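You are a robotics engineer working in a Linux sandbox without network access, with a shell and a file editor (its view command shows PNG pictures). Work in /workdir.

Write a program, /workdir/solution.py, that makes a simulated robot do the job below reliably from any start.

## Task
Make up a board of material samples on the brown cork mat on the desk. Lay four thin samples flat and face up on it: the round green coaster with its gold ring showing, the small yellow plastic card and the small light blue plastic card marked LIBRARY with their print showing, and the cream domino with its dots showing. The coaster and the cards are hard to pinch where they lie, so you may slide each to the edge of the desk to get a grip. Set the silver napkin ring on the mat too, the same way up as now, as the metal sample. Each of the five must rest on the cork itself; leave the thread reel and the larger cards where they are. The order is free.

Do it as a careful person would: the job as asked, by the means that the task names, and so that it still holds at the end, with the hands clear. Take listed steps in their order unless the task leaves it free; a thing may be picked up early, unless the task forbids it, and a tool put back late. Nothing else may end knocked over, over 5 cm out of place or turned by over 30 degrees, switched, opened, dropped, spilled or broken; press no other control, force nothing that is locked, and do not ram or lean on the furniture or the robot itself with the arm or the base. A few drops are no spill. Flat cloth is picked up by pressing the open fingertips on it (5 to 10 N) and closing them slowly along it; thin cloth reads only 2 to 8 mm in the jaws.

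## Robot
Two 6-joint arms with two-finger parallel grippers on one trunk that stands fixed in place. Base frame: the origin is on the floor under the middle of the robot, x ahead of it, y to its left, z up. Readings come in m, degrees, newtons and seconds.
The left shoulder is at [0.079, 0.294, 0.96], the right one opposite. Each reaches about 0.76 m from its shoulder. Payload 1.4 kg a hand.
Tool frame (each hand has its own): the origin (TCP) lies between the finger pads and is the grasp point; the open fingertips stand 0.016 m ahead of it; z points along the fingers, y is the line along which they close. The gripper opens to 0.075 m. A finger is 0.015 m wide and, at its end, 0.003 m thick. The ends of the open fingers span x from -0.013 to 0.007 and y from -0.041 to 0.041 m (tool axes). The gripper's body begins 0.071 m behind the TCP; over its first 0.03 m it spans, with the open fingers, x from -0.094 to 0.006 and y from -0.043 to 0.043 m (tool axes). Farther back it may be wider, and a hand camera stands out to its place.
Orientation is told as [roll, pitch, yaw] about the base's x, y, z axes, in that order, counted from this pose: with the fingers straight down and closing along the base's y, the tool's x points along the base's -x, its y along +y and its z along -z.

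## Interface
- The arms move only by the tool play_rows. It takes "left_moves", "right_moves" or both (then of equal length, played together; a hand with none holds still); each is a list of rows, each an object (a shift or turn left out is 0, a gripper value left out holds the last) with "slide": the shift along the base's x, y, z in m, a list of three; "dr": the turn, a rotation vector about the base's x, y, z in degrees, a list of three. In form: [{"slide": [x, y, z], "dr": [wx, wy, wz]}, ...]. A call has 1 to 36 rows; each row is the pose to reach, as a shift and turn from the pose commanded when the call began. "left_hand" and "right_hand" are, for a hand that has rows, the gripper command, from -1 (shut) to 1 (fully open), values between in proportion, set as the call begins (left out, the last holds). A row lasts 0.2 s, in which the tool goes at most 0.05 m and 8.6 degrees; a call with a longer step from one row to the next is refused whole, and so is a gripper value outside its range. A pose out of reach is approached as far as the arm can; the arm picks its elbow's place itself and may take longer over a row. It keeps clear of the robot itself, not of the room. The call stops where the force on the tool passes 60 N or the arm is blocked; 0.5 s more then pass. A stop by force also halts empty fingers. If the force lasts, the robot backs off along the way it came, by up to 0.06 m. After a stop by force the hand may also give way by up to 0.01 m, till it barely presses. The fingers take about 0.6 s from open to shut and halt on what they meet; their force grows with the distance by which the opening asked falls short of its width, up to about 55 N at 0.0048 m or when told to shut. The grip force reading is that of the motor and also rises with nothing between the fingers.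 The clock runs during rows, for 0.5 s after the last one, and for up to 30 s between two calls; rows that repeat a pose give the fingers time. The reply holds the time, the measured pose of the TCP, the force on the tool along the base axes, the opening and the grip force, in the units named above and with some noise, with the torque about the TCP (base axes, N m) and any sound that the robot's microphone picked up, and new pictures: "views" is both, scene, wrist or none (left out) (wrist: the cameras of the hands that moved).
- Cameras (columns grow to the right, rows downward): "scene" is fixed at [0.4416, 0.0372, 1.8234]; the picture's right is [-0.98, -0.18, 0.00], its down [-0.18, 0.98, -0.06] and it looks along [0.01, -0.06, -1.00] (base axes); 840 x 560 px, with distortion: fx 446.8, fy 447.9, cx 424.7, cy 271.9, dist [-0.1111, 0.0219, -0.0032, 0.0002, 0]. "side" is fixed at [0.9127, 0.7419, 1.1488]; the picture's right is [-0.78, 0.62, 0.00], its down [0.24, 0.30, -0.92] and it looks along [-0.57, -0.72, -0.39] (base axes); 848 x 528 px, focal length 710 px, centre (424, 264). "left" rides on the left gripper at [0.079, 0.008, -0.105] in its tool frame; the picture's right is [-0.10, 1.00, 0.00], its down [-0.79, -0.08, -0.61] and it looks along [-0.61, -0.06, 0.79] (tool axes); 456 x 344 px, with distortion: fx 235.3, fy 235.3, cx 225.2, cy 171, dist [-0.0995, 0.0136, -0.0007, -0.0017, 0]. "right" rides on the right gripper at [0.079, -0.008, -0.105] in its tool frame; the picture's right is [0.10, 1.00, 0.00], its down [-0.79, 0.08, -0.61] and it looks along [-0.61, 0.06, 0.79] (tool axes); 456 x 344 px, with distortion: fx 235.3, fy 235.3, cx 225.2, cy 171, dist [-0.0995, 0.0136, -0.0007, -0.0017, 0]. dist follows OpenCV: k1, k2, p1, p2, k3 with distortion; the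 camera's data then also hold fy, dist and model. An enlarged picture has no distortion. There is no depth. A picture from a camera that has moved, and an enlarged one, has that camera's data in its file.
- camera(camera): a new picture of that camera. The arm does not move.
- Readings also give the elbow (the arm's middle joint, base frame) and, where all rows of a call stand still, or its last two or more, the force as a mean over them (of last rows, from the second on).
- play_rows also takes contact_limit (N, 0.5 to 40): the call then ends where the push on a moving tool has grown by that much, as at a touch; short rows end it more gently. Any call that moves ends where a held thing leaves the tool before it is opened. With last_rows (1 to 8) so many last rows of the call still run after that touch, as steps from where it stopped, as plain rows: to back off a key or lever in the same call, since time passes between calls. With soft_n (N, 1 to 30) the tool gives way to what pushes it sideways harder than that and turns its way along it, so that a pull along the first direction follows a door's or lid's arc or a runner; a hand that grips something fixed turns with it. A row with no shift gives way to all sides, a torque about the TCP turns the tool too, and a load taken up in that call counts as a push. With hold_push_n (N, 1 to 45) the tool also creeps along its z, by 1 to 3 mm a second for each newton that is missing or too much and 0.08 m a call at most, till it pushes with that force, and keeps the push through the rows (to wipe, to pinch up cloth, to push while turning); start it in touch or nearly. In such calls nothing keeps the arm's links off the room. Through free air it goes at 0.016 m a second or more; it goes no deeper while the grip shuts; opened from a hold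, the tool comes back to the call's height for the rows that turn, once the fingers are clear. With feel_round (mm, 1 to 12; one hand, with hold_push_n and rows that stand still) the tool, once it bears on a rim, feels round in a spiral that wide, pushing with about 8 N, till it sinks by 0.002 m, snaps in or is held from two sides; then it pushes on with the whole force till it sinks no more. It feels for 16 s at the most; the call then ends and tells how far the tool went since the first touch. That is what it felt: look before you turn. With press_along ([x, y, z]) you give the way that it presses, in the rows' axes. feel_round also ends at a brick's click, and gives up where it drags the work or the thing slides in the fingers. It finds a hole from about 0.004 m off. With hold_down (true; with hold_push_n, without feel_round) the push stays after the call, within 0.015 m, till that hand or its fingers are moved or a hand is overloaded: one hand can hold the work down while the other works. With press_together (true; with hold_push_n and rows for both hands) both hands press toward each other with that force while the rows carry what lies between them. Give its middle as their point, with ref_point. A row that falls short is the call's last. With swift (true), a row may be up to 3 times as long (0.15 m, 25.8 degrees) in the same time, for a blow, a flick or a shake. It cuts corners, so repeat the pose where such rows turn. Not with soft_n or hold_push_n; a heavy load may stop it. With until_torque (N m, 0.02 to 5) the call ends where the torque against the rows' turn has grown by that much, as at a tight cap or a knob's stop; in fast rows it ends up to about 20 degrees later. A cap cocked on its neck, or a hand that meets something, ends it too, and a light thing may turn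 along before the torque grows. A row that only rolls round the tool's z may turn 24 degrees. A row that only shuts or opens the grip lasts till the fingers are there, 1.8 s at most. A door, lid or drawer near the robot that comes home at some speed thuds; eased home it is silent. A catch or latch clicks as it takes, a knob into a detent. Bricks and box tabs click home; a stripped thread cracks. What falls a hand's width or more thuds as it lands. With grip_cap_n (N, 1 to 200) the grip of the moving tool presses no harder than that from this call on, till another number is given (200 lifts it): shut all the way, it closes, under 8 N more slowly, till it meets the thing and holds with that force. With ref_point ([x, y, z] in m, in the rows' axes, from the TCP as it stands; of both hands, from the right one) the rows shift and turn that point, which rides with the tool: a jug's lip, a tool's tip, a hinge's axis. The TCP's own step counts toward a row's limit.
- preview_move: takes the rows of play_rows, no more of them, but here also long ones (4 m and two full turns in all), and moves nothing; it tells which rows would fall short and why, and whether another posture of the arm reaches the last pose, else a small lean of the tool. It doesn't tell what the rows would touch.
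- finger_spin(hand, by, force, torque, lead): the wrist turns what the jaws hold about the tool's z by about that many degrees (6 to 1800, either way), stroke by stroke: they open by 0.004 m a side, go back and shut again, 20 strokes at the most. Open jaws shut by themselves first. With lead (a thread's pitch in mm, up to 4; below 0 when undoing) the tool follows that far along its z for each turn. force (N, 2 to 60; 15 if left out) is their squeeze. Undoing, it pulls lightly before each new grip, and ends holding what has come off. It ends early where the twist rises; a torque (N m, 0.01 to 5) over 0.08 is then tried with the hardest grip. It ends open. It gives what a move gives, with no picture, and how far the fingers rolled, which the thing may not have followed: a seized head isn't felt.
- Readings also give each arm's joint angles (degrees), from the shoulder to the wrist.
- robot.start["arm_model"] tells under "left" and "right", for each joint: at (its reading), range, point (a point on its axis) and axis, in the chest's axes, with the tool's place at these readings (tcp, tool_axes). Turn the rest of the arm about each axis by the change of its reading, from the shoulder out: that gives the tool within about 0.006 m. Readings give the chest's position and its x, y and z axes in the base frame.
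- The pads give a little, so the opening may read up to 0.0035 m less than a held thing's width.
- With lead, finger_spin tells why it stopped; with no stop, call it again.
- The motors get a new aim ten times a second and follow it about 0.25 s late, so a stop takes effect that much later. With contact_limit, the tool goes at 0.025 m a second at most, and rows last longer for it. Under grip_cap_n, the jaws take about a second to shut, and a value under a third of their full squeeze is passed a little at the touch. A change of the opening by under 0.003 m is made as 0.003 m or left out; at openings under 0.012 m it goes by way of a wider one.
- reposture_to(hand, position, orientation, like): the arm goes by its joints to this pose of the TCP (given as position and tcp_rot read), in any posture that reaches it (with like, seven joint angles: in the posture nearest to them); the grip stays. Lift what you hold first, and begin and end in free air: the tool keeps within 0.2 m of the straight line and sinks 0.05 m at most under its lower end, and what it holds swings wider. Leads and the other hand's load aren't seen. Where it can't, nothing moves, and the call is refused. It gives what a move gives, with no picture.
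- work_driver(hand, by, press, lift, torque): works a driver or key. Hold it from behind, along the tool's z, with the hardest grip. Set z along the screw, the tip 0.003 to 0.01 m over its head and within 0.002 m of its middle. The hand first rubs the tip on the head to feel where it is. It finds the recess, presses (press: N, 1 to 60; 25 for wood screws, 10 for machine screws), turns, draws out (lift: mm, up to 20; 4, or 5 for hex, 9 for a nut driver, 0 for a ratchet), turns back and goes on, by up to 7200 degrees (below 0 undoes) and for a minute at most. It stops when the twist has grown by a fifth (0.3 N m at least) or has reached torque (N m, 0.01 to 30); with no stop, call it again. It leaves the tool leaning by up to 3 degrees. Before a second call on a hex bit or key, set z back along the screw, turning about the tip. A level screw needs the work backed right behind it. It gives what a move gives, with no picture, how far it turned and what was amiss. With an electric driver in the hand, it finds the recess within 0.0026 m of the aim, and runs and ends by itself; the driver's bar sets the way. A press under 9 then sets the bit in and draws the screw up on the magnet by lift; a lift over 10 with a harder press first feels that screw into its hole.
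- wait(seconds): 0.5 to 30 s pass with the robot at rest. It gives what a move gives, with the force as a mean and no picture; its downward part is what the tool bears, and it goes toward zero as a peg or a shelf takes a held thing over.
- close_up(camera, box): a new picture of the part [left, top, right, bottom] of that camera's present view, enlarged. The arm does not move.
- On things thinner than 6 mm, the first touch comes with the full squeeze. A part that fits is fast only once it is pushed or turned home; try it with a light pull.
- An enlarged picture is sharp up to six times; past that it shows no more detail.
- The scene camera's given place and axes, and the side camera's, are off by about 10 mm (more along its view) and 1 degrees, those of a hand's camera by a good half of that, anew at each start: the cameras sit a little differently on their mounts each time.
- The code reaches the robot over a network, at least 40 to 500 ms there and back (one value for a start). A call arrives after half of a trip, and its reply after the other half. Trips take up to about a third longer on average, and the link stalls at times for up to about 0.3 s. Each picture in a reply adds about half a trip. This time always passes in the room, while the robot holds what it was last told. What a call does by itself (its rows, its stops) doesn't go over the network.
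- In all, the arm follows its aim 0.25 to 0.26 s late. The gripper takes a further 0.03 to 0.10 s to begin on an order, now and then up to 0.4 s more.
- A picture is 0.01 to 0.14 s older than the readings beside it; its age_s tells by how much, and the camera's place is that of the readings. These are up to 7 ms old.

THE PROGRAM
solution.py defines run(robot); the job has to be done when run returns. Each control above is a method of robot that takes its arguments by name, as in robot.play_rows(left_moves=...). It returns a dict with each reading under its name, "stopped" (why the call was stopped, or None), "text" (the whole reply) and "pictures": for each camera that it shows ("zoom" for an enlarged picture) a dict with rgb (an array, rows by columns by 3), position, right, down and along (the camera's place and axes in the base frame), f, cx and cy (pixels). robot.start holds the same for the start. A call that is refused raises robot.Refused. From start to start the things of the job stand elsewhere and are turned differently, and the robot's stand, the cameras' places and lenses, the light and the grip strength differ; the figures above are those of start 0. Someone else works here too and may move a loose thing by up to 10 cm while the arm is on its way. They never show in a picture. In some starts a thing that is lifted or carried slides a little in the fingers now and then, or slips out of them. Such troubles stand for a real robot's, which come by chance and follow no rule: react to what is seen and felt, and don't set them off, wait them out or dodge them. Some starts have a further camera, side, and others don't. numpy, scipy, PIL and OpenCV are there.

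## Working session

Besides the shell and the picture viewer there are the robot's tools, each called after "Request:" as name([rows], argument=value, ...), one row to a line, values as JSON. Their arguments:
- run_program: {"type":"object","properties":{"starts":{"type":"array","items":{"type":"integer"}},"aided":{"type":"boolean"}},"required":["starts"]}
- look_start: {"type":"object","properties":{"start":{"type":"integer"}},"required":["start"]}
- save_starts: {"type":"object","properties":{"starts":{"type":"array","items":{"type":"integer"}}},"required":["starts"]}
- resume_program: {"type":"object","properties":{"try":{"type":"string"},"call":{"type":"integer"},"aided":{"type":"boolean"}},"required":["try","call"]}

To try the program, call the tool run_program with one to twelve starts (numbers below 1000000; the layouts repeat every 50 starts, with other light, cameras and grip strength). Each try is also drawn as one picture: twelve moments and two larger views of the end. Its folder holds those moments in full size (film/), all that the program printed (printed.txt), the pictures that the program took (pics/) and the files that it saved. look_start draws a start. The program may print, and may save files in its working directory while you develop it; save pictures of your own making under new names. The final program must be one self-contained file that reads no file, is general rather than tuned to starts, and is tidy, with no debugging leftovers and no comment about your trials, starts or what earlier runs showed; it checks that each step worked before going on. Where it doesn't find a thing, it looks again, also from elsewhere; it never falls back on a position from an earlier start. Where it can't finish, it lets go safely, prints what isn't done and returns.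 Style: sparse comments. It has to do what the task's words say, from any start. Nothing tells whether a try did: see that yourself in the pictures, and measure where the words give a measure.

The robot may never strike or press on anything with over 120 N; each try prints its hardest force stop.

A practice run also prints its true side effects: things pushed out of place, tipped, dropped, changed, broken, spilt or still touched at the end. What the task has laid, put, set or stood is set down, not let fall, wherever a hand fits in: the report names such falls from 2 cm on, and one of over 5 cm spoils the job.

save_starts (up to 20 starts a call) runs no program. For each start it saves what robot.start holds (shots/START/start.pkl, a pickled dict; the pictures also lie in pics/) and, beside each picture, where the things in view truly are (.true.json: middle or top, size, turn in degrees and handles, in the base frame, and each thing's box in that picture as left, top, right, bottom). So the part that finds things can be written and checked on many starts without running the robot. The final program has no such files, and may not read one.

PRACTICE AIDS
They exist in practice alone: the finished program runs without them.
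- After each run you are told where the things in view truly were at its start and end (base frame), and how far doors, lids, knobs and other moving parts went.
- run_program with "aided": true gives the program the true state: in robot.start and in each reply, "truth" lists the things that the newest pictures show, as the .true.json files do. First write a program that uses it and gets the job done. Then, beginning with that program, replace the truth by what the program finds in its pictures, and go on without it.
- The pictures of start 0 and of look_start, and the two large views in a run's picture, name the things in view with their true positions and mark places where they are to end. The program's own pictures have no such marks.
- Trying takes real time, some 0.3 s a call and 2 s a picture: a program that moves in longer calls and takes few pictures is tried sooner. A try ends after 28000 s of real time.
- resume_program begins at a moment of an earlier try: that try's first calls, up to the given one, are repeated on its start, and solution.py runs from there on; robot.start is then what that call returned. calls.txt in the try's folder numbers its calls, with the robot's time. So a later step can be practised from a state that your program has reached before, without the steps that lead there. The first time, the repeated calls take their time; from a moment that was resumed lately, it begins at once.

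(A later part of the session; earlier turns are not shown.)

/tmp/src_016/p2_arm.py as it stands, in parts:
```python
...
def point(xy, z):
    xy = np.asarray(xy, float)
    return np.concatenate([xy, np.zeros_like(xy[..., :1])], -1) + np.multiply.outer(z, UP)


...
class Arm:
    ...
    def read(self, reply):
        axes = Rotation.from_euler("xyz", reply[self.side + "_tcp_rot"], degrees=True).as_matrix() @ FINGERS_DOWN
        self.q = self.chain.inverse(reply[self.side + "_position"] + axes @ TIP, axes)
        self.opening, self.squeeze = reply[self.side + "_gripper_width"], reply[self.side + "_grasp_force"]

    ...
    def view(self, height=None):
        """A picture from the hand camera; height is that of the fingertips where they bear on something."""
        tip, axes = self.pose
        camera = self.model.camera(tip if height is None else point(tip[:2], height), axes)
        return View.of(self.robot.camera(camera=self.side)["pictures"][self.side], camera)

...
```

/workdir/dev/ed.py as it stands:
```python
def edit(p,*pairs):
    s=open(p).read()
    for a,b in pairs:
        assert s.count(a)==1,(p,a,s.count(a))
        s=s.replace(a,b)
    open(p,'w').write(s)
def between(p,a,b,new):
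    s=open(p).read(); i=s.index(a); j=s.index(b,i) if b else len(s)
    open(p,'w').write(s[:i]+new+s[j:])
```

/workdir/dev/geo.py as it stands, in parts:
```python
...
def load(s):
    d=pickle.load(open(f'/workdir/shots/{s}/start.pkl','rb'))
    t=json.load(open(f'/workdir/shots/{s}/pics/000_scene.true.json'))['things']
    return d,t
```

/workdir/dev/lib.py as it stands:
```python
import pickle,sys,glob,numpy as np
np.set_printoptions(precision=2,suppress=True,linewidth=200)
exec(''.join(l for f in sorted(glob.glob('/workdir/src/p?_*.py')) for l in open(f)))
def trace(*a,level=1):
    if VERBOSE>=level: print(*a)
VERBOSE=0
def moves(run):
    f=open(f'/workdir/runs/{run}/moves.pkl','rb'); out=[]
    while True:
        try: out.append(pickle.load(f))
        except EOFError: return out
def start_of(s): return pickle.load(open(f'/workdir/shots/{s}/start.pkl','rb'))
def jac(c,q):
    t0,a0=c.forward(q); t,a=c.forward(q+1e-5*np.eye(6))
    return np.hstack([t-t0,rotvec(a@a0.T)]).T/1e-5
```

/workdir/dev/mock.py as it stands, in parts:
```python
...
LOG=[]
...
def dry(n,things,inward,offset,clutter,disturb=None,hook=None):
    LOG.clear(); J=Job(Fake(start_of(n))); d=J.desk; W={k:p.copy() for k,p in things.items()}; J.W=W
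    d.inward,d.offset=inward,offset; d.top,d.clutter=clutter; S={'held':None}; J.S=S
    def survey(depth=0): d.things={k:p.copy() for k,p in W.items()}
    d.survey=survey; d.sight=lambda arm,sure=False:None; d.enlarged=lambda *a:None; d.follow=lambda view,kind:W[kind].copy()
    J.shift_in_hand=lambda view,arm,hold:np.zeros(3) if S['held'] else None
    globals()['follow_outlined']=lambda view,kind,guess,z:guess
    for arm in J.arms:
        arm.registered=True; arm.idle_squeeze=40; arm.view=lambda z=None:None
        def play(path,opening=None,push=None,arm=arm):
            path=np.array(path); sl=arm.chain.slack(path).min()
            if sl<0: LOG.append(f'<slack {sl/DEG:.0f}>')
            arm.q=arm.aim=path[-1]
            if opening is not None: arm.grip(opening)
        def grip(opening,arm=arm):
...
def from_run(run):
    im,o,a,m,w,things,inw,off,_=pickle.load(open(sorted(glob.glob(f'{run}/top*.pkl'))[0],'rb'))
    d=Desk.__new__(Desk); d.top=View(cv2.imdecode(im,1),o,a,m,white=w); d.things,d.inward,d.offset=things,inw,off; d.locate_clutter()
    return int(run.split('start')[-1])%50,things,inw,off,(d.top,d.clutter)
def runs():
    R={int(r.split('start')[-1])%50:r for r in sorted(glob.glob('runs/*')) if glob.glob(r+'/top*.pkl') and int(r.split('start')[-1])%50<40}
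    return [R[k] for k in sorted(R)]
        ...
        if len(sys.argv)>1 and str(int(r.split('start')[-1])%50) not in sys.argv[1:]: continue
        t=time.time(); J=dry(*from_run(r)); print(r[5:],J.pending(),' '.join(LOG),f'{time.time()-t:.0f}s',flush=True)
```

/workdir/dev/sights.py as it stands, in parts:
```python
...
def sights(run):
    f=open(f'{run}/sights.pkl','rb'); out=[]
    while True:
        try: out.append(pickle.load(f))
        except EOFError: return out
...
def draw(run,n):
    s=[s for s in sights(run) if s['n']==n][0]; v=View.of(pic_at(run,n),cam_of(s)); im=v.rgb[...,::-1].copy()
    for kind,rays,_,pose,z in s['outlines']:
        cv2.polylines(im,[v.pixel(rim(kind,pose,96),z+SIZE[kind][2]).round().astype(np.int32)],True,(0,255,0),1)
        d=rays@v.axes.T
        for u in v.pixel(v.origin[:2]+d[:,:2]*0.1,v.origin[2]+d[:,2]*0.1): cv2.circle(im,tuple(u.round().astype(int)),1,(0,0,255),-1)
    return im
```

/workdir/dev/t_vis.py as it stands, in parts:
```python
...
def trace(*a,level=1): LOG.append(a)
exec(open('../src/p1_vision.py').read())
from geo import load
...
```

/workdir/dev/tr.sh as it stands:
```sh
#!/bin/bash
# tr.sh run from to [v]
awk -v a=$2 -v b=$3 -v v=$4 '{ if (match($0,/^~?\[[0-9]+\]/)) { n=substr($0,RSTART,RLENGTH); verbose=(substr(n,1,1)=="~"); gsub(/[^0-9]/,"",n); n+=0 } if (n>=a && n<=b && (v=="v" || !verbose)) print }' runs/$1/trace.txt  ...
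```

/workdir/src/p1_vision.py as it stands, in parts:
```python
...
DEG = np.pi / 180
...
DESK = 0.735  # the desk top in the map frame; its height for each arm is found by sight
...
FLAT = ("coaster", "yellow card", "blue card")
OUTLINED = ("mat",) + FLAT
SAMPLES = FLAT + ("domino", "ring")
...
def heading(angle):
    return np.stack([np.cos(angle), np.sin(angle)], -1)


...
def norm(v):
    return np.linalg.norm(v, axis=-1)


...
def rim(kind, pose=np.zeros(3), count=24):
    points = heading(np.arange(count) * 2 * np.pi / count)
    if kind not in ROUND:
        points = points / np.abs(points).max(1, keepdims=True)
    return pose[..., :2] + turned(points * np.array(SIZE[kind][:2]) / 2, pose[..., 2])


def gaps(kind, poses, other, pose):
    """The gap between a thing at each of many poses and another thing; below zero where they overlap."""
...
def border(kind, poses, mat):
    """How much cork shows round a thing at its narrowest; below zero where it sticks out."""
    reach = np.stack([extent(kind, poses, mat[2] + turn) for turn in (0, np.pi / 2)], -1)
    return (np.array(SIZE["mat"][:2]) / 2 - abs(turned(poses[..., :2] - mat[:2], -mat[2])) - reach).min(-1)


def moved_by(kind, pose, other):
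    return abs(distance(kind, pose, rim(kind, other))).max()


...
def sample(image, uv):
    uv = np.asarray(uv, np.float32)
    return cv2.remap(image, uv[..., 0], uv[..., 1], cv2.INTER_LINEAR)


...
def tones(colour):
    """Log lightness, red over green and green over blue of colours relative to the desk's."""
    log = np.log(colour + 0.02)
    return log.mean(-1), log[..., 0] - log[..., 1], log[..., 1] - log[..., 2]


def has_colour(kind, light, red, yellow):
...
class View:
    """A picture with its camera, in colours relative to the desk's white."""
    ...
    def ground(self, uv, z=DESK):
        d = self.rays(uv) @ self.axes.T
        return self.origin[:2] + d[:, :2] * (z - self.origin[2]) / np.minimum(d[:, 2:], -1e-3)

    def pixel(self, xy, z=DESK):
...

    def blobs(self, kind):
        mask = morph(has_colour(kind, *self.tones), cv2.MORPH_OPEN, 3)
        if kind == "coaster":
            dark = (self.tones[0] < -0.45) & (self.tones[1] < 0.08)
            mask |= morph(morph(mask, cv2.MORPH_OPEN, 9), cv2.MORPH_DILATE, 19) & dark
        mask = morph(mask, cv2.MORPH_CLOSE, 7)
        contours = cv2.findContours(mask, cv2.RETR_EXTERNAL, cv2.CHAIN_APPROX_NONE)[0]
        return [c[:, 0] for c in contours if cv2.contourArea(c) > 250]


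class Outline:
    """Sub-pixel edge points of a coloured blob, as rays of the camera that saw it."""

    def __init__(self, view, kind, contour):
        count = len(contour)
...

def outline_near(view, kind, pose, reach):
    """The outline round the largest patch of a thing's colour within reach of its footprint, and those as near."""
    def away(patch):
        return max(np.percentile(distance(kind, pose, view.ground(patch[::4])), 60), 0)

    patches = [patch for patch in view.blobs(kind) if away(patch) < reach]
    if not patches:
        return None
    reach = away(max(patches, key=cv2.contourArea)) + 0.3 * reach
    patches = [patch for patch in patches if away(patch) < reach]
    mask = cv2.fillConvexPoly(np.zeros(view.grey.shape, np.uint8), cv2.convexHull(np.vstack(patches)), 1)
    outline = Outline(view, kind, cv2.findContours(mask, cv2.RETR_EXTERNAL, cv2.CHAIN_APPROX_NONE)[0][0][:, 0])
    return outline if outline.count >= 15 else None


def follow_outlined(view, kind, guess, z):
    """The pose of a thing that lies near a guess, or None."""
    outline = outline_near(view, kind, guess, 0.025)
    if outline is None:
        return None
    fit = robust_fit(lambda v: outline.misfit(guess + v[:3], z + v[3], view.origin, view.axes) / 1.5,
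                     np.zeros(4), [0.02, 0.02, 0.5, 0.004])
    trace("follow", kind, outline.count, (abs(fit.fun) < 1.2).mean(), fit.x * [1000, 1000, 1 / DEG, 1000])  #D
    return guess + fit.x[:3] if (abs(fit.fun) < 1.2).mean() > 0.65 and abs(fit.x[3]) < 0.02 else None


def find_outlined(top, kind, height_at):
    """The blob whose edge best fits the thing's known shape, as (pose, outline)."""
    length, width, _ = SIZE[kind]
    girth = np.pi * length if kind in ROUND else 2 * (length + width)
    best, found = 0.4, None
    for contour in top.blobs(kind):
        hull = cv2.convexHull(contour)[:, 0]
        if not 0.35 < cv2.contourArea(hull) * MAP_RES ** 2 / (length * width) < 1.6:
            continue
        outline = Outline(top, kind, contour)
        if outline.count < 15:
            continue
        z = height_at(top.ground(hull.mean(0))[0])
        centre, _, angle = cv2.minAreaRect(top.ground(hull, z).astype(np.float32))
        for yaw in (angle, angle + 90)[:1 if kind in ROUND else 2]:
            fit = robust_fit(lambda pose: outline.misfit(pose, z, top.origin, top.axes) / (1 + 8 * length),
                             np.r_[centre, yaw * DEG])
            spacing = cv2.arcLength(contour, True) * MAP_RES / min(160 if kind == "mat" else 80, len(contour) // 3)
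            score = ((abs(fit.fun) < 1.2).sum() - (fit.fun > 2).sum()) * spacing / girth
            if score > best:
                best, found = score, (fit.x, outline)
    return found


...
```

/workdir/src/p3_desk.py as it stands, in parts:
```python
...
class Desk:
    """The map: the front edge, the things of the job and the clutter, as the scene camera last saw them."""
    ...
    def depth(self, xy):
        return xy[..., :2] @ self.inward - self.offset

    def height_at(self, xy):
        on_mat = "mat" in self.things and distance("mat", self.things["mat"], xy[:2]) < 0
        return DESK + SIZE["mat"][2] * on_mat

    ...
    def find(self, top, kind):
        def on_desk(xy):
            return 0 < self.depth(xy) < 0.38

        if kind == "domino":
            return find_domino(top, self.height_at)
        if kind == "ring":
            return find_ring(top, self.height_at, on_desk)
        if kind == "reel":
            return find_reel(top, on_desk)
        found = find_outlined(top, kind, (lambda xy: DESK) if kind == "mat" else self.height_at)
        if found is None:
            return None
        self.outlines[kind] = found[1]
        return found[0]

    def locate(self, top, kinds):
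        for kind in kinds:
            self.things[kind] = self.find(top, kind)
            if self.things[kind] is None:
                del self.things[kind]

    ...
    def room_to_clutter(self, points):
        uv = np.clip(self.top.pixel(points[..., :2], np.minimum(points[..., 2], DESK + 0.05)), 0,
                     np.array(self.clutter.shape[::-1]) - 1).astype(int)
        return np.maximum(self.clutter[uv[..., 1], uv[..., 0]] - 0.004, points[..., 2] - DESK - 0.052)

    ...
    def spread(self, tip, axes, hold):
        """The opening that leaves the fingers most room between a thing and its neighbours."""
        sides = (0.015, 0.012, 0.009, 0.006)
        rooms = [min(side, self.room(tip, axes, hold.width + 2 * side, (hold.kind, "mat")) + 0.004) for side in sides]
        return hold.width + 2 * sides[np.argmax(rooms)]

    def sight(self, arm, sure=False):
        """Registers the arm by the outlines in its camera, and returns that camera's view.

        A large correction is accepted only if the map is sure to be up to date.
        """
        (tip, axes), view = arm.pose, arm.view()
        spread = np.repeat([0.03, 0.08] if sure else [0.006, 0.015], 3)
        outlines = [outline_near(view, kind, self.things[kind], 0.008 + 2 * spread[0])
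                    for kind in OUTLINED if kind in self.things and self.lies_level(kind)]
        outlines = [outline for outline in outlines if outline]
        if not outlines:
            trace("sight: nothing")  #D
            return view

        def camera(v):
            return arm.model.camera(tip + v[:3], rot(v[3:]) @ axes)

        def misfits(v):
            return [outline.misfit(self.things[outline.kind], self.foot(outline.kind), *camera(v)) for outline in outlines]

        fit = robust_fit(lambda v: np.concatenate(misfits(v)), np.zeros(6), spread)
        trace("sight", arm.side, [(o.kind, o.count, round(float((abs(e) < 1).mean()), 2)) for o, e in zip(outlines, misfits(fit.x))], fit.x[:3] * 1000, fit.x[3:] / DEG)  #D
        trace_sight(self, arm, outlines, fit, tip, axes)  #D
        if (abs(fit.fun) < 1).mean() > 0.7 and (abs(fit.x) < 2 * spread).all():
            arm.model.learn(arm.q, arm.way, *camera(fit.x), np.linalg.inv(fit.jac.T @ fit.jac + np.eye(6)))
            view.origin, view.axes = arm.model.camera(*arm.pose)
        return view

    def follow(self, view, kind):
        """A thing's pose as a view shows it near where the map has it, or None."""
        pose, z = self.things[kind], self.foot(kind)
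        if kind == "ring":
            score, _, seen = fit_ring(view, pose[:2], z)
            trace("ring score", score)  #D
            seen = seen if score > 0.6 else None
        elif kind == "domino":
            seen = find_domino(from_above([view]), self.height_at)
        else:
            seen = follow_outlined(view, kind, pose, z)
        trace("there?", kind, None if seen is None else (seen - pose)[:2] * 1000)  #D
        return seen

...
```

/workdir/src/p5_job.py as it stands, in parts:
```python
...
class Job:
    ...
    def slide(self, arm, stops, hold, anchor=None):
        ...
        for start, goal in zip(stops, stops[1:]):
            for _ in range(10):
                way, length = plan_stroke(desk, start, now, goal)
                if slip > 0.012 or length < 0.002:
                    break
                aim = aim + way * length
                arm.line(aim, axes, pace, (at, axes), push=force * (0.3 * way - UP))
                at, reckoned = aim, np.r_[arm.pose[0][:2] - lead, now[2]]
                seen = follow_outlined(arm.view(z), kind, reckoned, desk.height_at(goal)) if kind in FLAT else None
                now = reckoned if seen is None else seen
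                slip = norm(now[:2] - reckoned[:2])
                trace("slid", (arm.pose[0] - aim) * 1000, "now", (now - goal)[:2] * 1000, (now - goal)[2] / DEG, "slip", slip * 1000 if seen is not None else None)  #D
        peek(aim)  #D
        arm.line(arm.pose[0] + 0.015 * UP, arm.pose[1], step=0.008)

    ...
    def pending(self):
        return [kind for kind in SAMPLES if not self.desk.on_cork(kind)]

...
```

View /workdir/view/f.png

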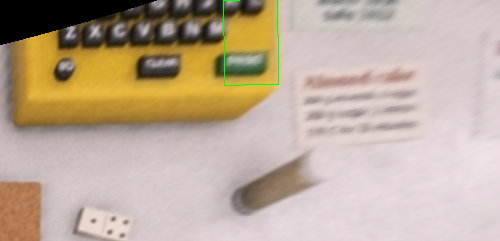

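```bash
cd /workdir && cat > /tmp/e.py <<'E'
exec(open('dev/ed.py').read())
edit('src/p1_vision.py',
('''    def blobs(self, kind):
        mask =''','''    def blobs(self, kind, depth=None):
        """Contours of a thing's colour; of those that run on over the floor, only the stretches on the desk."""
        mask ='''),
('''        contours = cv2.findContours(mask, cv2.RETR_EXTERNAL, cv2.CHAIN_APPROX_NONE)[0]
        return [c[:, 0] for c in contours if cv2.contourArea(c) > 250]
''','''        contours = cv2.findContours(mask, cv2.RETR_EXTERNAL, cv2.CHAIN_APPROX_NONE)[0]
        blobs = []
        for contour in (c[:, 0] for c in contours if cv2.contourArea(c) > 250):
            deep = depth(self.ground(contour)) if depth else np.zeros(len(contour))
            contour, deep = (np.roll(a, -deep.argmin(), 0) for a in (contour, deep))
            blobs += np.split(contour, np.flatnonzero((deep < 0.002) & (deep[0] < -0.065)))
        return [blob for blob in blobs if len(blob) > 40]
'''),
('''def outline_near(view, kind, pose, reach):''','''def outline_near(view, kind, pose, reach, depth):'''),
('''in view.blobs(kind) if away''','''in view.blobs(kind, depth) if away'''),
('''def follow_outlined(view, kind, guess, z):''','''def follow_outlined(view, kind, guess, z, depth=None):'''),
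('''guess, 0.025)''','''guess, 0.025, depth)'''),
('''def find_outlined(top, kind, height_at):''','''def find_outlined(top, kind, height_at, depth):'''),
('''top.blobs(kind):''','''top.blobs(kind, depth):'''),
('''cv2.arcLength(contour, True)''','''cv2.arcLength(contour, False)'''),
('''            if score > best:
                best, found = score, (fit.x, outline)
''','''            face = fit.x[:2] + np.multiply.outer([0.3, 0.5, 0.7, 0.85], rim(kind, fit.x) - fit.x[:2])
            filled = has_colour(kind, *tones(sample(top.colour, top.pixel(face, z)))).mean()
            trace("outlined?", kind, fit.x, score, filled, level=2)  #D
            if score > best and filled > 0.25 and depth(fit.x) > -0.005:
                best, found = score, (fit.x, outline)
'''))
edit('src/p3_desk.py',
('''else self.height_at)''','''else self.height_at, self.depth)'''),
('''0.008 + 2 * spread[0])''','''0.008 + 2 * spread[0], self.depth)'''),
('''follow_outlined(view, kind, pose, z)''','''follow_outlined(view, kind, pose, z, self.depth)'''))
edit('src/p5_job.py',
('''                seen = follow_outlined(arm.view(z), kind, reckoned, desk.height_at(goal)) if kind in FLAT else None
''','''                seen = None
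                if kind in FLAT:
                    seen = follow_outlined(arm.view(z), kind, reckoned, desk.height_at(goal), desk.depth)
'''))
edit('dev/mock.py',("lambda view,kind,guess,z:guess","lambda view,kind,guess,z,depth=None:guess"))
E
python3 /tmp/e.py; cat > dev/t_top.py <<'E'
# re-run the finders on saved top views; report differences and weak scores
exec(open('dev/lib.py').read())
S=[]
def trace(*a,level=1):
    if a[0]=='outlined?': S.append(a[1:])
low={}
for r in sum((sorted(glob.glob(f'runs/{a}*')) for a in sys.argv[1:]),[]):
    for f in sorted(glob.glob(r+'/top*.pkl')):
        im,o,a,m,w,things,inw,off,_=pickle.load(open(f,'rb'))
        d=Desk.__new__(Desk); d.top=View(cv2.imdecode(im,1),o,a,m,white=w); d.things,d.outlines,d.inward,d.offset={},{},inw,off
        S.clear(); d.locate(d.top,OUTLINED)
        for k in OUTLINED:
            if k not in d.things: print(f,k,'missing',k in things); continue
            if k not in things or moved_by(k,things[k],d.things[k])>0.001: print(f,k,things.get(k),d.things[k])
            sc=max((s[2],s[3]) for s in S if s[0]==k); low.setdefault(k,[]).append((round(sc[0],2),round(sc[1],2),f[5:]))
            for s in S:
                if s[0]==k and s[2]>0.25 and norm(s[1][:2]-d.things[k][:2])>0.01: print('  rival',f,*s)
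for k,v in low.items(): print(k,[tuple(map(str,x)) for x in sorted(v)[:4]],min(x[1] for x in v))
E
time python3 dev/t_top.py 017
```

```text
  rival runs/017_start25/top158.pkl blue card [0.77 0.66 1.72] 0.32118636559453795 0.4479166666666667
runs/017_start26/top127.pkl yellow card None [ 0.5  -0.48  2.64]
  rival runs/017_start26/top127.pkl yellow card [ 0.51 -0.5   1.07] 0.35557917397887784 0.6458333333333334
runs/017_start26/top135.pkl yellow card None [ 0.5  -0.48  2.64]
  rival runs/017_start26/top135.pkl yellow card [ 0.51 -0.5   1.07] 0.3552587209532257 0.6354166666666666
runs/017_start26/top147.pkl yellow card None [ 0.5  -0.48  2.64]
  rival runs/017_start26/top147.pkl yellow card [ 0.51 -0.5   1.07] 0.35557917397887784 0.65625
runs/017_start26/top155.pkl yellow card None [ 0.5  -0.48  2.64]
  rival runs/017_start26/top155.pkl yellow card [ 0.51 -0.5   1.07] 0.3563528157560351 0.6354166666666666
runs/017_start26/top202.pkl yellow card None [ 0.5  -0.48  2.64]
  rival runs/017_start26/top202.pkl yellow card [ 0.51 -0.5   1.07] 0.35557917397887784 0.6458333333333334
runs/017_start26/top210.pkl yellow card None [ 0.5  -0.48  2.64]
  rival runs/017_start26/top210.pkl yellow card [ 0.51 -0.5   1.07] 0.35557917397887784 0.6354166666666666
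runs/017_start26/top237.pkl yellow card None [ 0.5  -0.48  2.64]
  rival runs/017_start26/top237.pkl yellow card [ 0.51 -0.5   1.07] 0.35448507917606836 0.65625
runs/017_start26/top245.pkl yellow card None [ 0.5  -0.48  2.64]
  rival runs/017_start26/top245.pkl yellow card [ 0.51 -0.5   1.07] 0.3563528157560351 0.6354166666666666
  rival runs/017_start30/top055.pkl blue card [0.73 0.71 0.14] 0.2626971060301025 0.3229166666666667
  rival runs/017_start30/top206.pkl blue card [0.72 0.68 3.06] 0.29446529733543736 0.25
  rival runs/017_start31/top033.pkl blue card [ 0.84 -0.28  1.52] 0.3463551594444071 0.4166666666666667
  rival runs/017_start31/top060.pkl blue card [ 0.84 -0.28  1.52] 0.35790033142588734 0.4166666666666667
  rival runs/017_start31/top073.pkl blue card [ 0.84 -0.28  1.51] 0.3565806377277099 0.4166666666666667
  rival runs/017_start31/top093.pkl blue card [ 0.87 -0.28  1.44] 0.34380091357696707 0.4479166666666667
  rival runs/017_start31/top119.pkl blue card [ 0.84 -0.28  1.52] 0.3530080858752024 0.4166666666666667
  rival runs/017_start31/top146.pkl blue card [ 0.84 -0.28  1.52] 0.35394125033135526 0.4166666666666667
  rival runs/017_start31/top168.pkl blue card [ 0.87 -0.28  1.43] 0.3530080858752024 0.4375
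  rival runs/017_start31/top215.pkl blue card [0.77 0.32 3.05] 0.2500749833185038 0.6354166666666666
  rival runs/017_start31/top215.pkl blue card [ 0.84 -0.28  1.52] 0.3556474732715571 0.4166666666666667
  rival runs/017_start31/top239.pkl blue card [ 0.84 -0.28  1.52] 0.34943553402269484 0.4166666666666667
  rival runs/017_start31/top260.pkl blue card [ 0.84 -0.28  1.51] 0.3552609440295326 0.4166666666666667
  rival runs/017_start32/top008.pkl blue card [0.79 0.67 1.69] 0.25753687365556793 0.4583333333333333
  rival runs/017_start32/top067.pkl blue card [0.79 0.66 1.69] 0.3297447725165662 0.4583333333333333
  rival runs/017_start32/top086.pkl blue card [0.79 0.66 1.7 ] 0.3901970721191639 0.40625
  rival runs/017_start32/top095.pkl blue card [0.79 0.66 1.67] 0.37275755322344006 0.4583333333333333
  rival runs/017_start32/top121.pkl blue card [0.79 0.66 1.69] 0.3466822935415686 0.3958333333333333
  rival runs/017_start32/top142.pkl blue card [0.79 0.66 1.71] 0.3230960328909133 0.4479166666666667
  rival runs/017_start32/top167.pkl blue card [0.79 0.66 1.68] 0.35741523294140104 0.3958333333333333
  rival runs/017_start32/top186.pkl blue card [0.79 0.66 1.68] 0.36593967981690123 0.4375
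  rival runs/017_start32/top205.pkl blue card [0.79 0.66 1.7 ] 0.3080942519009113 0.4166666666666667
  rival runs/017_start32/top275.pkl blue card [0.79 0.67 1.68] 0.3361111337761227 0.4270833333333333
  rival runs/017_start35/top008.pkl blue card [0.86 0.67 1.57] 0.2769923258170807 0.625
  rival runs/017_start35/top211.pkl blue card [0.86 0.67 1.52] 0.31211293660265077 0.5833333333333334
  rival runs/017_start35/top261.pkl blue card [0.86 0.61 1.48] 0.26273991903491156 0.46875
  rival runs/017_start35/top261.pkl blue card [0.86 0.67 1.52] 0.32278461346952175 0.65625
  rival runs/017_start38/top137.pkl blue card [ 0.86 -0.15  1.54] 0.26592535323662153 0.3645833333333333
  rival runs/017_start38/top218.pkl blue card [ 0.89 -0.15  1.55] 0.2738718959353239 0.34375
mat [('0.81', '0.53', '017_start28/top230.pkl'), ('0.81', '0.8', '017_start28/top090.pkl'), ('0.83', '1.0', '017_start28/top069.pkl'), ('0.84', '0.68', '017_start38/top160.pkl')] 0.47
coaster [('0.53', '0.88', '017_start38/top101.pkl'), ('0.53', '0.88', '017_start38/top137.pkl'), ('0.54', '0.88', '017_start38/top118.pkl'), ('0.54', '0.88', '017_start38/top160.pkl')] 0.84
yellow card [('0.64', '0.92', '017_start26/top237.pkl'), ('0.64', '0.93', '017_start26/top135.pkl'), ('0.65', '0.92', '017_start26/top127.pkl'), ('0.65', '0.92', '017_start26/top147.pkl')] 0.91
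blue card [('0.71', '0.83', '017_start28/top230.pkl'), ('0.76', '0.85', '017_start37/top204.pkl'), ('0.76', '0.86', '017_start70/top193.pkl'), ('0.76', '0.86', '017_start70/top216.pkl')] 0.8
real	0m29.587s
user	0m28.586s
sys	0m0.994s
```

```bash
cd /workdir && cat > /tmp/e.py <<'E'
exec(open('dev/ed.py').read())
edit('src/p1_vision.py',
('''            trace("outlined?", kind, fit.x, score, filled, level=2)  #D
            if score > best and filled > 0.25 and depth(fit.x) > -0.005:
''','''            score *= min(filled / (0.4 if kind == "mat" else 0.75), 1)
            trace("outlined?", kind, fit.x, score, filled, level=2)  #D
            if score > best and -0.005 < depth(fit.x) < 0.38:
'''),
('''    best, found = 0.4, None
    for contour in top''','''    best, found = 0.34, None
    for contour in top'''))
E
python3 /tmp/e.py; sed -i 's/s\[2\]>0.25 and/s[2]>0.27 and/' dev/t_top.py; time python3 dev/t_top.py 00 010 014 016 2>&1 | tail -30; python3 -c "
import cv2
im=cv2.imread('runs/017_start38/map101.jpg'); a=cv2.imread('runs/017_start38/map238.jpg'); b=cv2.imread('runs/017_start28/map230.jpg'); c=cv2.imread('runs/017_start70/map237.jpg'); d=cv2.imread('runs/017_start70/map216.jpg')
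import numpy as np
cv2.imwrite('view/m.png',np.hstack([x[170:470,480:820] for x in (a,b,d,c)]))"
```

```text
runs/010_start12/top716.pkl mat missing False
runs/010_start12/top716.pkl coaster missing False
runs/010_start12/top716.pkl yellow card missing False
runs/010_start12/top716.pkl blue card missing False
runs/010_start12/top747.pkl mat missing False
runs/010_start12/top747.pkl coaster missing False
runs/010_start12/top747.pkl yellow card missing False
runs/010_start12/top747.pkl blue card missing False
runs/010_start12/top752.pkl mat missing False
runs/010_start12/top752.pkl coaster missing False
runs/010_start12/top752.pkl yellow card missing False
runs/010_start12/top752.pkl blue card missing False
runs/010_start12/top783.pkl mat missing False
runs/010_start12/top783.pkl coaster missing False
runs/010_start12/top783.pkl yellow card missing False
runs/010_start12/top783.pkl blue card missing False
runs/010_start12/top788.pkl mat missing False
runs/010_start12/top788.pkl coaster missing False
runs/010_start12/top788.pkl yellow card missing False
runs/010_start12/top788.pkl blue card missing False
runs/010_start13/top193.pkl mat missing False
runs/010_start13/top193.pkl blue card missing False
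runs/010_start14/top223.pkl blue card missing False
  rival runs/010_start16/top087.pkl blue card [0.66 0.5  1.57] 0.27168931156504067 0.8333333333333334
  rival runs/010_start16/top162.pkl blue card [0.66 0.49 1.57] 0.28224886464450855 0.8854166666666666
  rival runs/014_start36/top290.pkl blue card [0.74 0.44 1.51] 0.31275937130315884 0.6666666666666666
mat [('0.36', '0.2', '009_start7/top353.pkl'), ('0.43', '0.59', '010_start12/top620.pkl'), ('0.43', '0.59', '010_start12/top633.pkl'), ('0.43', '0.6', '010_start12/top653.pkl')] 0.2
coaster [('0.54', '0.88', '010_start16/top327.pkl'), ('0.55', '0.86', '010_start11/top512.pkl'), ('0.55', '0.86', '010_start11/top560.pkl'), ('0.56', '0.71', '010_start13/top193.pkl')] 0.71
yellow card [('0.45', '0.78', '010_start14/top161.pkl'), ('0.5', '0.94', '008_start1/top137.pkl'), ('0.51', '0.95', '008_start1/top145.pkl'), ('0.71', '0.76', '009_start7/top353.pkl')] 0.76
blue card [('0.57', '0.8', '009_start2/top286.pkl'), ('0.63', '0.78', '009_start7/top353.pkl'), ('0.73', '0.81', '010_start12/top633.pkl'), ('0.73', '0.83', '009_start3/top302.pkl')] 0.78
real	1m36.666s
user	1m33.324s
sys	0m3.402s
```

View /workdir/view/m.png

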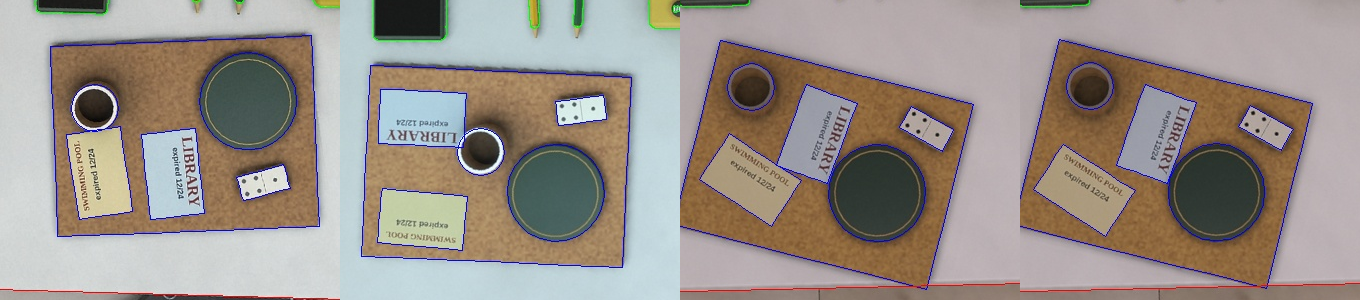

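```bash
cd /workdir && dev/tr.sh 017_start30 174 200 | grep -v "follow\|reached" | cut -c1-220 | head -30; cat > dev/x_d.py <<'E'
exec(open('dev/lib.py').read()); import re
for r in sorted(glob.glob('runs/*')):
    try: L=open(r+'/trace.txt').read()
    except: continue
    fs={int(f[-7:-4]):f for f in glob.glob(r+'/top*.pkl')}
    for n,k in re.findall(r"\[(\d+)\] SETBACK the (.*) isn't where",L):
        n=int(n)
        try: a=pickle.load(open(fs[max(i for i in fs if i<n)],'rb')); b=pickle.load(open(fs[min(i for i in fs if i>n)],'rb'))[5]
        except: continue
        inw,off=a[6:8]; a=a[5]
        if k in a and k in b and norm(a[k][:2]-b[k][:2])>0.005:
            g=min((gaps(k,b[k],o,b[o]),o) for o in b if o!=k)
            print(r[5:],n,k,(b[k]-a[k])*[1000,1000,57],'depth %.0f'%((b[k][:2]@inw-off)*1000),'gap %.0f'%(g[0]*1000),g[1])
E
python3 dev/x_d.py
```

```text
[174] sight: nothing
[174] there? domino [ 3.51 -1.22]
[175] TRUE domino (0.567, -0.078, 0.746) 161.0 0
[179] lowered [-3.59 -1.04 1.95]
[180] grasped 0.0 44.7 [-0.52 0.94 2.07]
[181] SETBACK the domino wasn't caught squarely
[187] survey [0.9925 0.1219] 0.3962 mat:0.501,0.156,109 domino:0.565,-0.089,-20 ring:0.515,0.409,0 reel:0.644,-0.194,0 coaster:0.493,0.082,68 yellow card:0.505,0.220,58 blue card:0.558,0.133,122
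[187] GRASP domino right 0.024 54.0 -0.6733 [ 28.73 -26.13 47.69 45.64 -27.13 41.34]
[189] sight right [('mat', 49, 1.0)] [-0.4519 0.0773 -0.7323] [-0.0924 0.0429 0.0252]
[189] there? domino [ 1.88 -0.91]
[191] lowered [-4.66 -0.95 1.5 ]
[192] grasped 0.0232 58.6 [-3.83 0.73 1.1 ]
[193] TRUE domino (0.569, -0.078, 0.759) 160.0 0
[194] TRUE domino (0.451, 0.162, 0.772) -143.0 0
[195] there? mat [-0.0523 -0.0351]
[196] sight right [('mat', 67, 0.99), ('coaster', 23, 0.26), ('blue card', 43, 0.98)] [-0.529 -0.5868 0.1132] [0.0211 0.2749 0.2535]
[196] SET domino [0.4456 0.1488 0.6545] 54.0 [ 50.76 -20.42 35.39 42.18 -8.7 10.1 ]
[197] TRUE domino (0.452, 0.162, 0.759) -143.0 1
[198] TRUE coaster (0.497, 0.095, 0.752) 120.0 0
[198] TRUE cork mat (0.506, 0.168, 0.746) -71.0 0
[198] TRUE expired card (0.512, 0.232, 0.75) 58.0 0
[198] TRUE domino (0.452, 0.163, 0.753) -143.0 1
[199] TRUE domino (0.452, 0.163, 0.753) -143.0 0
008_start1 186 blue card [ 46.14 -25.9    0.01] depth 83 gap 39 mat
009_start9 159 blue card [49.73 82.04  0.37] depth 80 gap 112 ring
010_start14 56 coaster [ 43.92 -54.97  89.54] depth 99 gap 24 domino
014_start12 203 ring [-45.34  62.1    0.  ] depth 189 gap 81 mat
014_start33 166 blue card [7.82 2.48 0.2 ] depth 51 gap 52 mat
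014_start33 181 blue card [9.85 3.19 0.  ] depth 61 gap 53 mat
014_start34 291 ring [ 73.06 -14.81   0.  ] depth 222 gap 61 mat
017_start26 140 blue card [-7.64 66.12 -0.21] depth 190 gap 43 ring
017_start31 66 coaster [ 21.65 -74.03  89.54] depth 104 gap 45 yellow card
017_start39 51 coaster [ 73.15  18.76 -63.11] depth 142 gap 34 mat
```

```bash
cd /workdir && dev/tr.sh 017_start32 86 98 v | cut -c1-200 | head -12; python3 - <<'E'
exec(open('dev/sights.py').read())
cv2.imwrite('view/f.png',draw('runs/017_start32',88))
E
```

```text
[86] survey [0.9973 0.0736] 0.4001 mat:0.494,0.153,3 coaster:0.428,-0.099,90 yellow card:0.568,-0.352,72 blue card:0.512,0.397,77 domino:0.562,-0.232,121 ring:0.597,0.389,0 reel:0.640,-0.255,0
~[86] layout 0.3814 (np.int64(1188), (-0.2924)) {'coaster': array([0.448, 0.12 , 2.186]), 'yellow card': array([0.569, 0.104, 0.06 ]), 'blue card': array([0.575, 0.194, 1.631]), 'domino': array([0.425
[86] PINCH coaster right depth 0.0194 bite 0.0236 10.0 0.6824 [ 56.65 -25.38 92.27 1.98 -79.21 -22.04]
~[86] travel right [ 62.71 -37.3 86.65 50.42 -80.22 9.2 ] arch 6.0 0
~[87] play right 178.8 [ 0.3651 -0.0723 0.8152] w 0.0748 0.1 F [1.9, -3.9, 2.1]
[88] sight right [('mat', 43, 0.98), ('coaster', 44, 0.93)] [13.34 -5.89 -4.56] [ 0.4252 0.3356 -0.5332]
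[88] follow coaster 44 0.9091 [-9.1 4.6 0. 3.51]
[88] there? coaster [-9.1 4.6]
[88] SETBACK the coaster isn't where it was
~[88] travel right [-49.37 -91.1 99.26 71.87 0.76 -4.31] arch 3.0 0
~[89] play right 185.1 [ 0.2392 -0.5056 0.9237] w 0.0748 0.0 F [0.8, -0.9, -1.1]
[95] survey [0.9973 0.0736] 0.4001 mat:0.494,0.153,3 coaster:0.428,-0.099,90 yellow card:0.568,-0.352,72 blue card:0.512,0.397,77 domino:0.562,-0.232,121 ring:0.597,0.389,0 reel:0.640,-0.255,0
```

View /workdir/view/f.png

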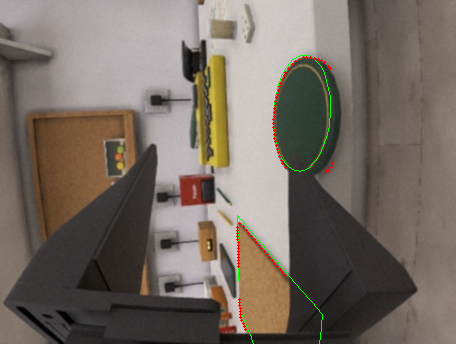

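```bash
cd /workdir && cat > dev/stress.py <<'E'
import sys; ARGS=sys.argv[1:]; sys.argv=sys.argv[:1]; __name__='x'
exec(open('dev/mock.py').read())
seed=int(ARGS[0]); only=ARGS[1:]
for r in runs():
    n=int(r.split('start')[-1])%50
    if only and str(n) not in only: continue
    R=np.random.default_rng(seed*100+n); target=R.choice(SAMPLES); done=[]
    def disturb(J,kind):
        if kind!=target or done: return
        W,d=J.W,J.desk
        for _ in range(200):
            p=W[kind]+point(R.uniform(0.05,0.1)*heading(R.uniform(0,6.3)),0.0)
            if min(gaps(kind,p,o,W[o]) for o in W if o!=kind)>0.015 and d.depth(rim(kind,p)).min()>0.01 and d.room_to_clutter(point(rim(kind,p),DESK)).min()>0.015 and min(a.away(p) for a in J.arms)<0.66 and d.depth(p)<0.23:
                done.append(p-W[kind]); W[kind]=p; return
    def hook(J):
        f=J.set_down
        def g(arm,hold,pose,pitch):
            f(arm,hold,pose,pitch); J.W[hold.kind]=pose+R.normal(0,1,3)*[0.0045,0.0045,0.07]
        J.set_down=g; f2=J.slide
        def g2(arm,stops,hold,*a):
            f2(arm,stops,hold,*a); J.W[hold.kind]=stops[-1]+R.normal(0,1,3)*[0.002,0.002,0.06]
        J.slide=g2
        for a in J.arms: a.model.values[2]=R.normal(0,0.006); a.model.values[5:11]=R.normal(0,1,6)*np.array([1,.6,.6,2.5,1.5,2.5])*DEG
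    t=time.time()
    try: J=dry(*from_run(r),disturb,hook)
    except Exception: print(r,traceback.format_exc()); continue
    T=J.W; m=min(min(border(k,T[k],T['mat']),*[gaps(k,T[k],o,T[o]) for o in SAMPLES if o!=k]) for k in SAMPLES) if len(T)>=6 and all(k in T for k in SAMPLES) else -1
    print(seed,n,'FAIL '+str(J.pending()) if J.pending() else 'ok',f'{m*1000:.0f}',' '.join(LOG).replace('SETBACK the ','').replace(" isn't where it was",'?')[:230],f'{time.time()-t:.0f}s',flush=True)
E
export OMP_NUM_THREADS=1 OPENBLAS_NUM_THREADS=1; (python3 dev/stress.py 1 > /tmp/st1.txt 2>&1 &  python3 dev/stress.py 2 > /tmp/st2.txt 2>&1; wait) & sleep 570; cat /tmp/st1.txt /tmp/st2.txt | awk '$3!="ok" || $4<4 || NF>16'; cat /tmp/st?.txt | wc -l
```

```text
1 2 ok 2 rC pC rY pY rB <blue card?> rB pB gD gR 13s
1 6 ok 7 rC pC rY pY rB <blue card?> rB pB sB gD gR 15s
1 7 ok 8 rC <coaster?> rC pC rY pY rB pB sD gD gR sY 14s
1 28 ok 0 rC pC rY pY rB rB pB gD <domino?> gD gR 13s
1 32 ok 10 rC pC rY pY rB pB gD <NO STEP domino left> sD gR <ring?> gR 12s
1 33 ok 13 rC pC rY rY pY rB <blue card?> rB pB gD gR 15s
1 37 ok 3 rC pC rY pY rB <blue card?> rB pB gD gR 13s
1 39 ok 6 rC pC rY pY rB <blue card?> rB pB sD gD gR 14s
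2 1 ok 3 rC pC rY <yellow card?> rY pY rB pB gD gR 15s
2 2 ok 1 rC <coaster?> rC pC rY pY rB pB gD gR 12s
2 3 ok 8 rC pC rY <yellow card?> rY pY rB rB pB gD gR 14s
2 5 ok 8 rC pC rY pY rB <blue card?> sB pB gD gR gR 16s
2 6 ok 8 rC rC pC rY pY rB <blue card?> rB pB gD gR 14s
2 8 ok 3 rC pC rY pY rB pB sD gD gR <ring?> gR 15s
2 26 ok 2 rC pC rY pY rB pB gD gR <ring?> gR 13s
2 28 ok -0 rC pC rY pY rB pB gD <domino?> gD gR 12s
2 31 ok 3 rC pC sY <yellow card?> rY pY rB pB gD gR 15s
2 34 ok 5 rC pC rY pY rB <blue card?> rB rB pB gD gR 15s
2 39 ok 8 rC pC rY pY rB pB sD gD gR <ring?> gR sB' 13s
80
```

```bash
cd /workdir && dev/tr.sh 017_start38 192 232 v | grep -v "follow\|miss\|ring?\|reel?\|outlined\|layout\|travel\|survey" | cut -c1-170 | head -70
```

```text
[192] TRUE expired card (0.565, 0.068, 0.752) -173.0 0
~[192] play left 415.0 [0.5077 0.0434 0.7624] w 0.03 0.1 F [5.3, -6.1, -2.6]
~[193] play left 416.8 [0.4919 0.0359 0.8107] w 0.03 0.0 F [0.4, -1.5, -1.7]
~[194] play left 422.9 [0.2227 0.491 0.9173] w 0.0749 0.0 F [2.2, 2.2, 1.0]
[198] GRASP domino right 0.048 54.0 -0.7539 [ 10.99 -27.53 50.25 25.83 11.28 -11.82]
~[199] play right 431.8 [ 0.6301 -0.1724 0.8067] w 0.0749 0.0 F [-9.8, -1.7, 0.0]
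[200] sight right [('mat', 103, 1.0), ('blue card', 20, 0.8)] [ 0.23 -1.55 -0.62] [-0.028 0.037 -0.1653]
[200] there? domino [ 0.9967 -0.2957]
~[201] play right 435.1 [ 0.6518 -0.164 0.7489] w 0.0749 0.0 F [-5.4, -1.0, 1.5]
~[202] play right 436.8 [ 0.6502 -0.1656 0.7384] w 0.0749 0.1 F [-2.7, -1.5, 6.7]
[202] lowered [-2.33 -0.6 0.47]
[203] TRUE domino (0.658, -0.163, 0.748) -63.0 0
~[203] play right 438.6 [ 0.6515 -0.1642 0.739 ] w 0.0469 54.4 F [1.0, -0.3, 3.4]
[203] grasped 0.0469 54.4 [-0.73 -0.44 1.02]
[204] TRUE domino (0.656, -0.163, 0.754) -63.0 0
~[204] play right 440.0 [ 0.651 -0.1651 0.748 ] w 0.0469 55.1 F [0.4, 0.4, -2.4]
[205] TRUE domino (0.555, -0.022, 0.765) -75.0 0
~[205] play right 445.2 [ 0.5432 -0.0215 0.7538] w 0.0469 55.2 F [-3.3, -3.4, 1.3]
[206] there? mat [-0.2123 0.0378]
[207] sight right [('mat', 87, 0.98), ('yellow card', 69, 0.7), ('blue card', 63, 0.98)] [-1.17 -1.45 1.69] [-0.1573 -0.0295 -0.0156]
[207] SET domino [ 0.54 -0.02 -4.45] 54.0 [ 32.21 -39.58 71.86 16.36 -8.24 15.69]
[208] TRUE domino (0.558, -0.021, 0.763) -75.0 1
~[208] play right 447.5 [ 0.5475 -0.0226 0.7536] w 0.0469 54.7 F [-4.2, -1.8, 1.8]
[209] TRUE domino (0.558, -0.021, 0.755) -75.0 1
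~[209] play right 449.3 [ 0.547 -0.0234 0.7455] w 0.0469 54.8 F [0.1, -0.2, 4.4]
[210] TRUE coaster (0.638, -0.006, 0.754) 129.0 0
[210] TRUE cork mat (0.602, 0.056, 0.748) 92.0 0
[210] TRUE expired card (0.565, 0.068, 0.752) -174.0 0
[210] TRUE domino (0.558, -0.022, 0.755) -75.0 0
~[210] play right 451.2 [ 0.5467 -0.023 0.7454] w 0.0508 0.1 F [-1.9, -0.3, 2.6]
~[211] play right 452.4 [ 0.5462 -0.0238 0.7476] w 0.0508 0.1 F [0.9, 2.2, -3.3]
~[212] play right 454.5 [ 0.5458 -0.0222 0.7784] w 0.0746 0.0 F [-0.8, -0.6, -2.3]
~[213] play right 456.3 [ 0.5303 -0.0255 0.8287] w 0.0746 0.3 F [5.9, 2.2, -1.6]
~[214] play right 462.2 [ 0.2218 -0.4797 0.9198] w 0.0746 0.1 F [3.8, -2.4, -0.2]
[218] GRASP ring left 0.045 62.0 -0.4537 [ 8.1 -35.44 61.91 33.1 -0.39 0.85]
~[219] play left 469.9 [0.5767 0.3749 0.8132] w 0.0749 0.0 F [-4.5, -0.6, 2.0]
[220] sight left [('mat', 32, 1.0)] [ 0.67 1.05 -0.22] [0.0786 0.2263 0.2399]
[220] ring score 0.8921
[220] there? ring [0. 1.]
~[221] play left 472.7 [0.5942 0.3768 0.7747] w 0.0749 0.1 F [-6.2, -0.5, 1.0]
[222] ring score 0.8402
[222] there? ring [2. 1.]
~[223] play left 475.8 [0.5948 0.3793 0.7439] w 0.0749 0.0 F [0.3, 0.0, 1.2]
[223] lowered [-0.1264 0.7012 0.4251]
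[224] TRUE napkin ring (0.593, 0.375, 0.758) -17.0 0
~[224] play left 477.7 [0.5957 0.3777 0.743 ] w 0.0406 54.9 F [-1.7, 0.1, 2.1]
[224] grasped 0.0406 54.9 [ 0.8596 0.4155 -0.313 ]
[225] TRUE napkin ring (0.59, 0.375, 0.77) -17.0 1
~[225] play left 479.3 [0.5934 0.3762 0.7571] w 0.0406 54.9 F [0.2, 0.1, -3.0]
[226] TRUE napkin ring (0.633, 0.141, 0.772) -40.0 1
~[226] play left 485.0 [0.644 0.1457 0.7593] w 0.0406 55.4 F [-0.6, -0.6, -0.9]
[227] there? mat [-0.3685 -0.0919]
[228] sight left [('mat', 43, 0.93), ('yellow card', 42, 1.0), ('blue card', 49, 1.0)] [-8.27 -8.87 -4.31] [ 0.013 0.6237 -0.945 ]
[228] SET ring [ 0.6395 0.1477 -0.3665] 62.0 [-15.02 -15.46 20.3 54.43 0.19 -1.17]
[229] TRUE napkin ring (0.635, 0.143, 0.77) -39.0 1
~[229] play left 487.3 [0.6453 0.1487 0.7583] w 0.0406 54.8 F [8.2, -2.9, -0.8]
[230] TRUE napkin ring (0.635, 0.143, 0.765) -39.0 0
~[230] play left 488.9 [0.6435 0.1439 0.7513] w 0.0406 54.8 F [11.0, -3.0, -0.4]
~[231] play left 490.7 [0.6435 0.1451 0.7509] w 0.0475 0.1 F [2.8, 0.1, -0.3]
~[232] play left 492.1 [0.6405 0.1461 0.7525] w 0.0475 0.1 F [-5.1, 2.4, -1.9]
```

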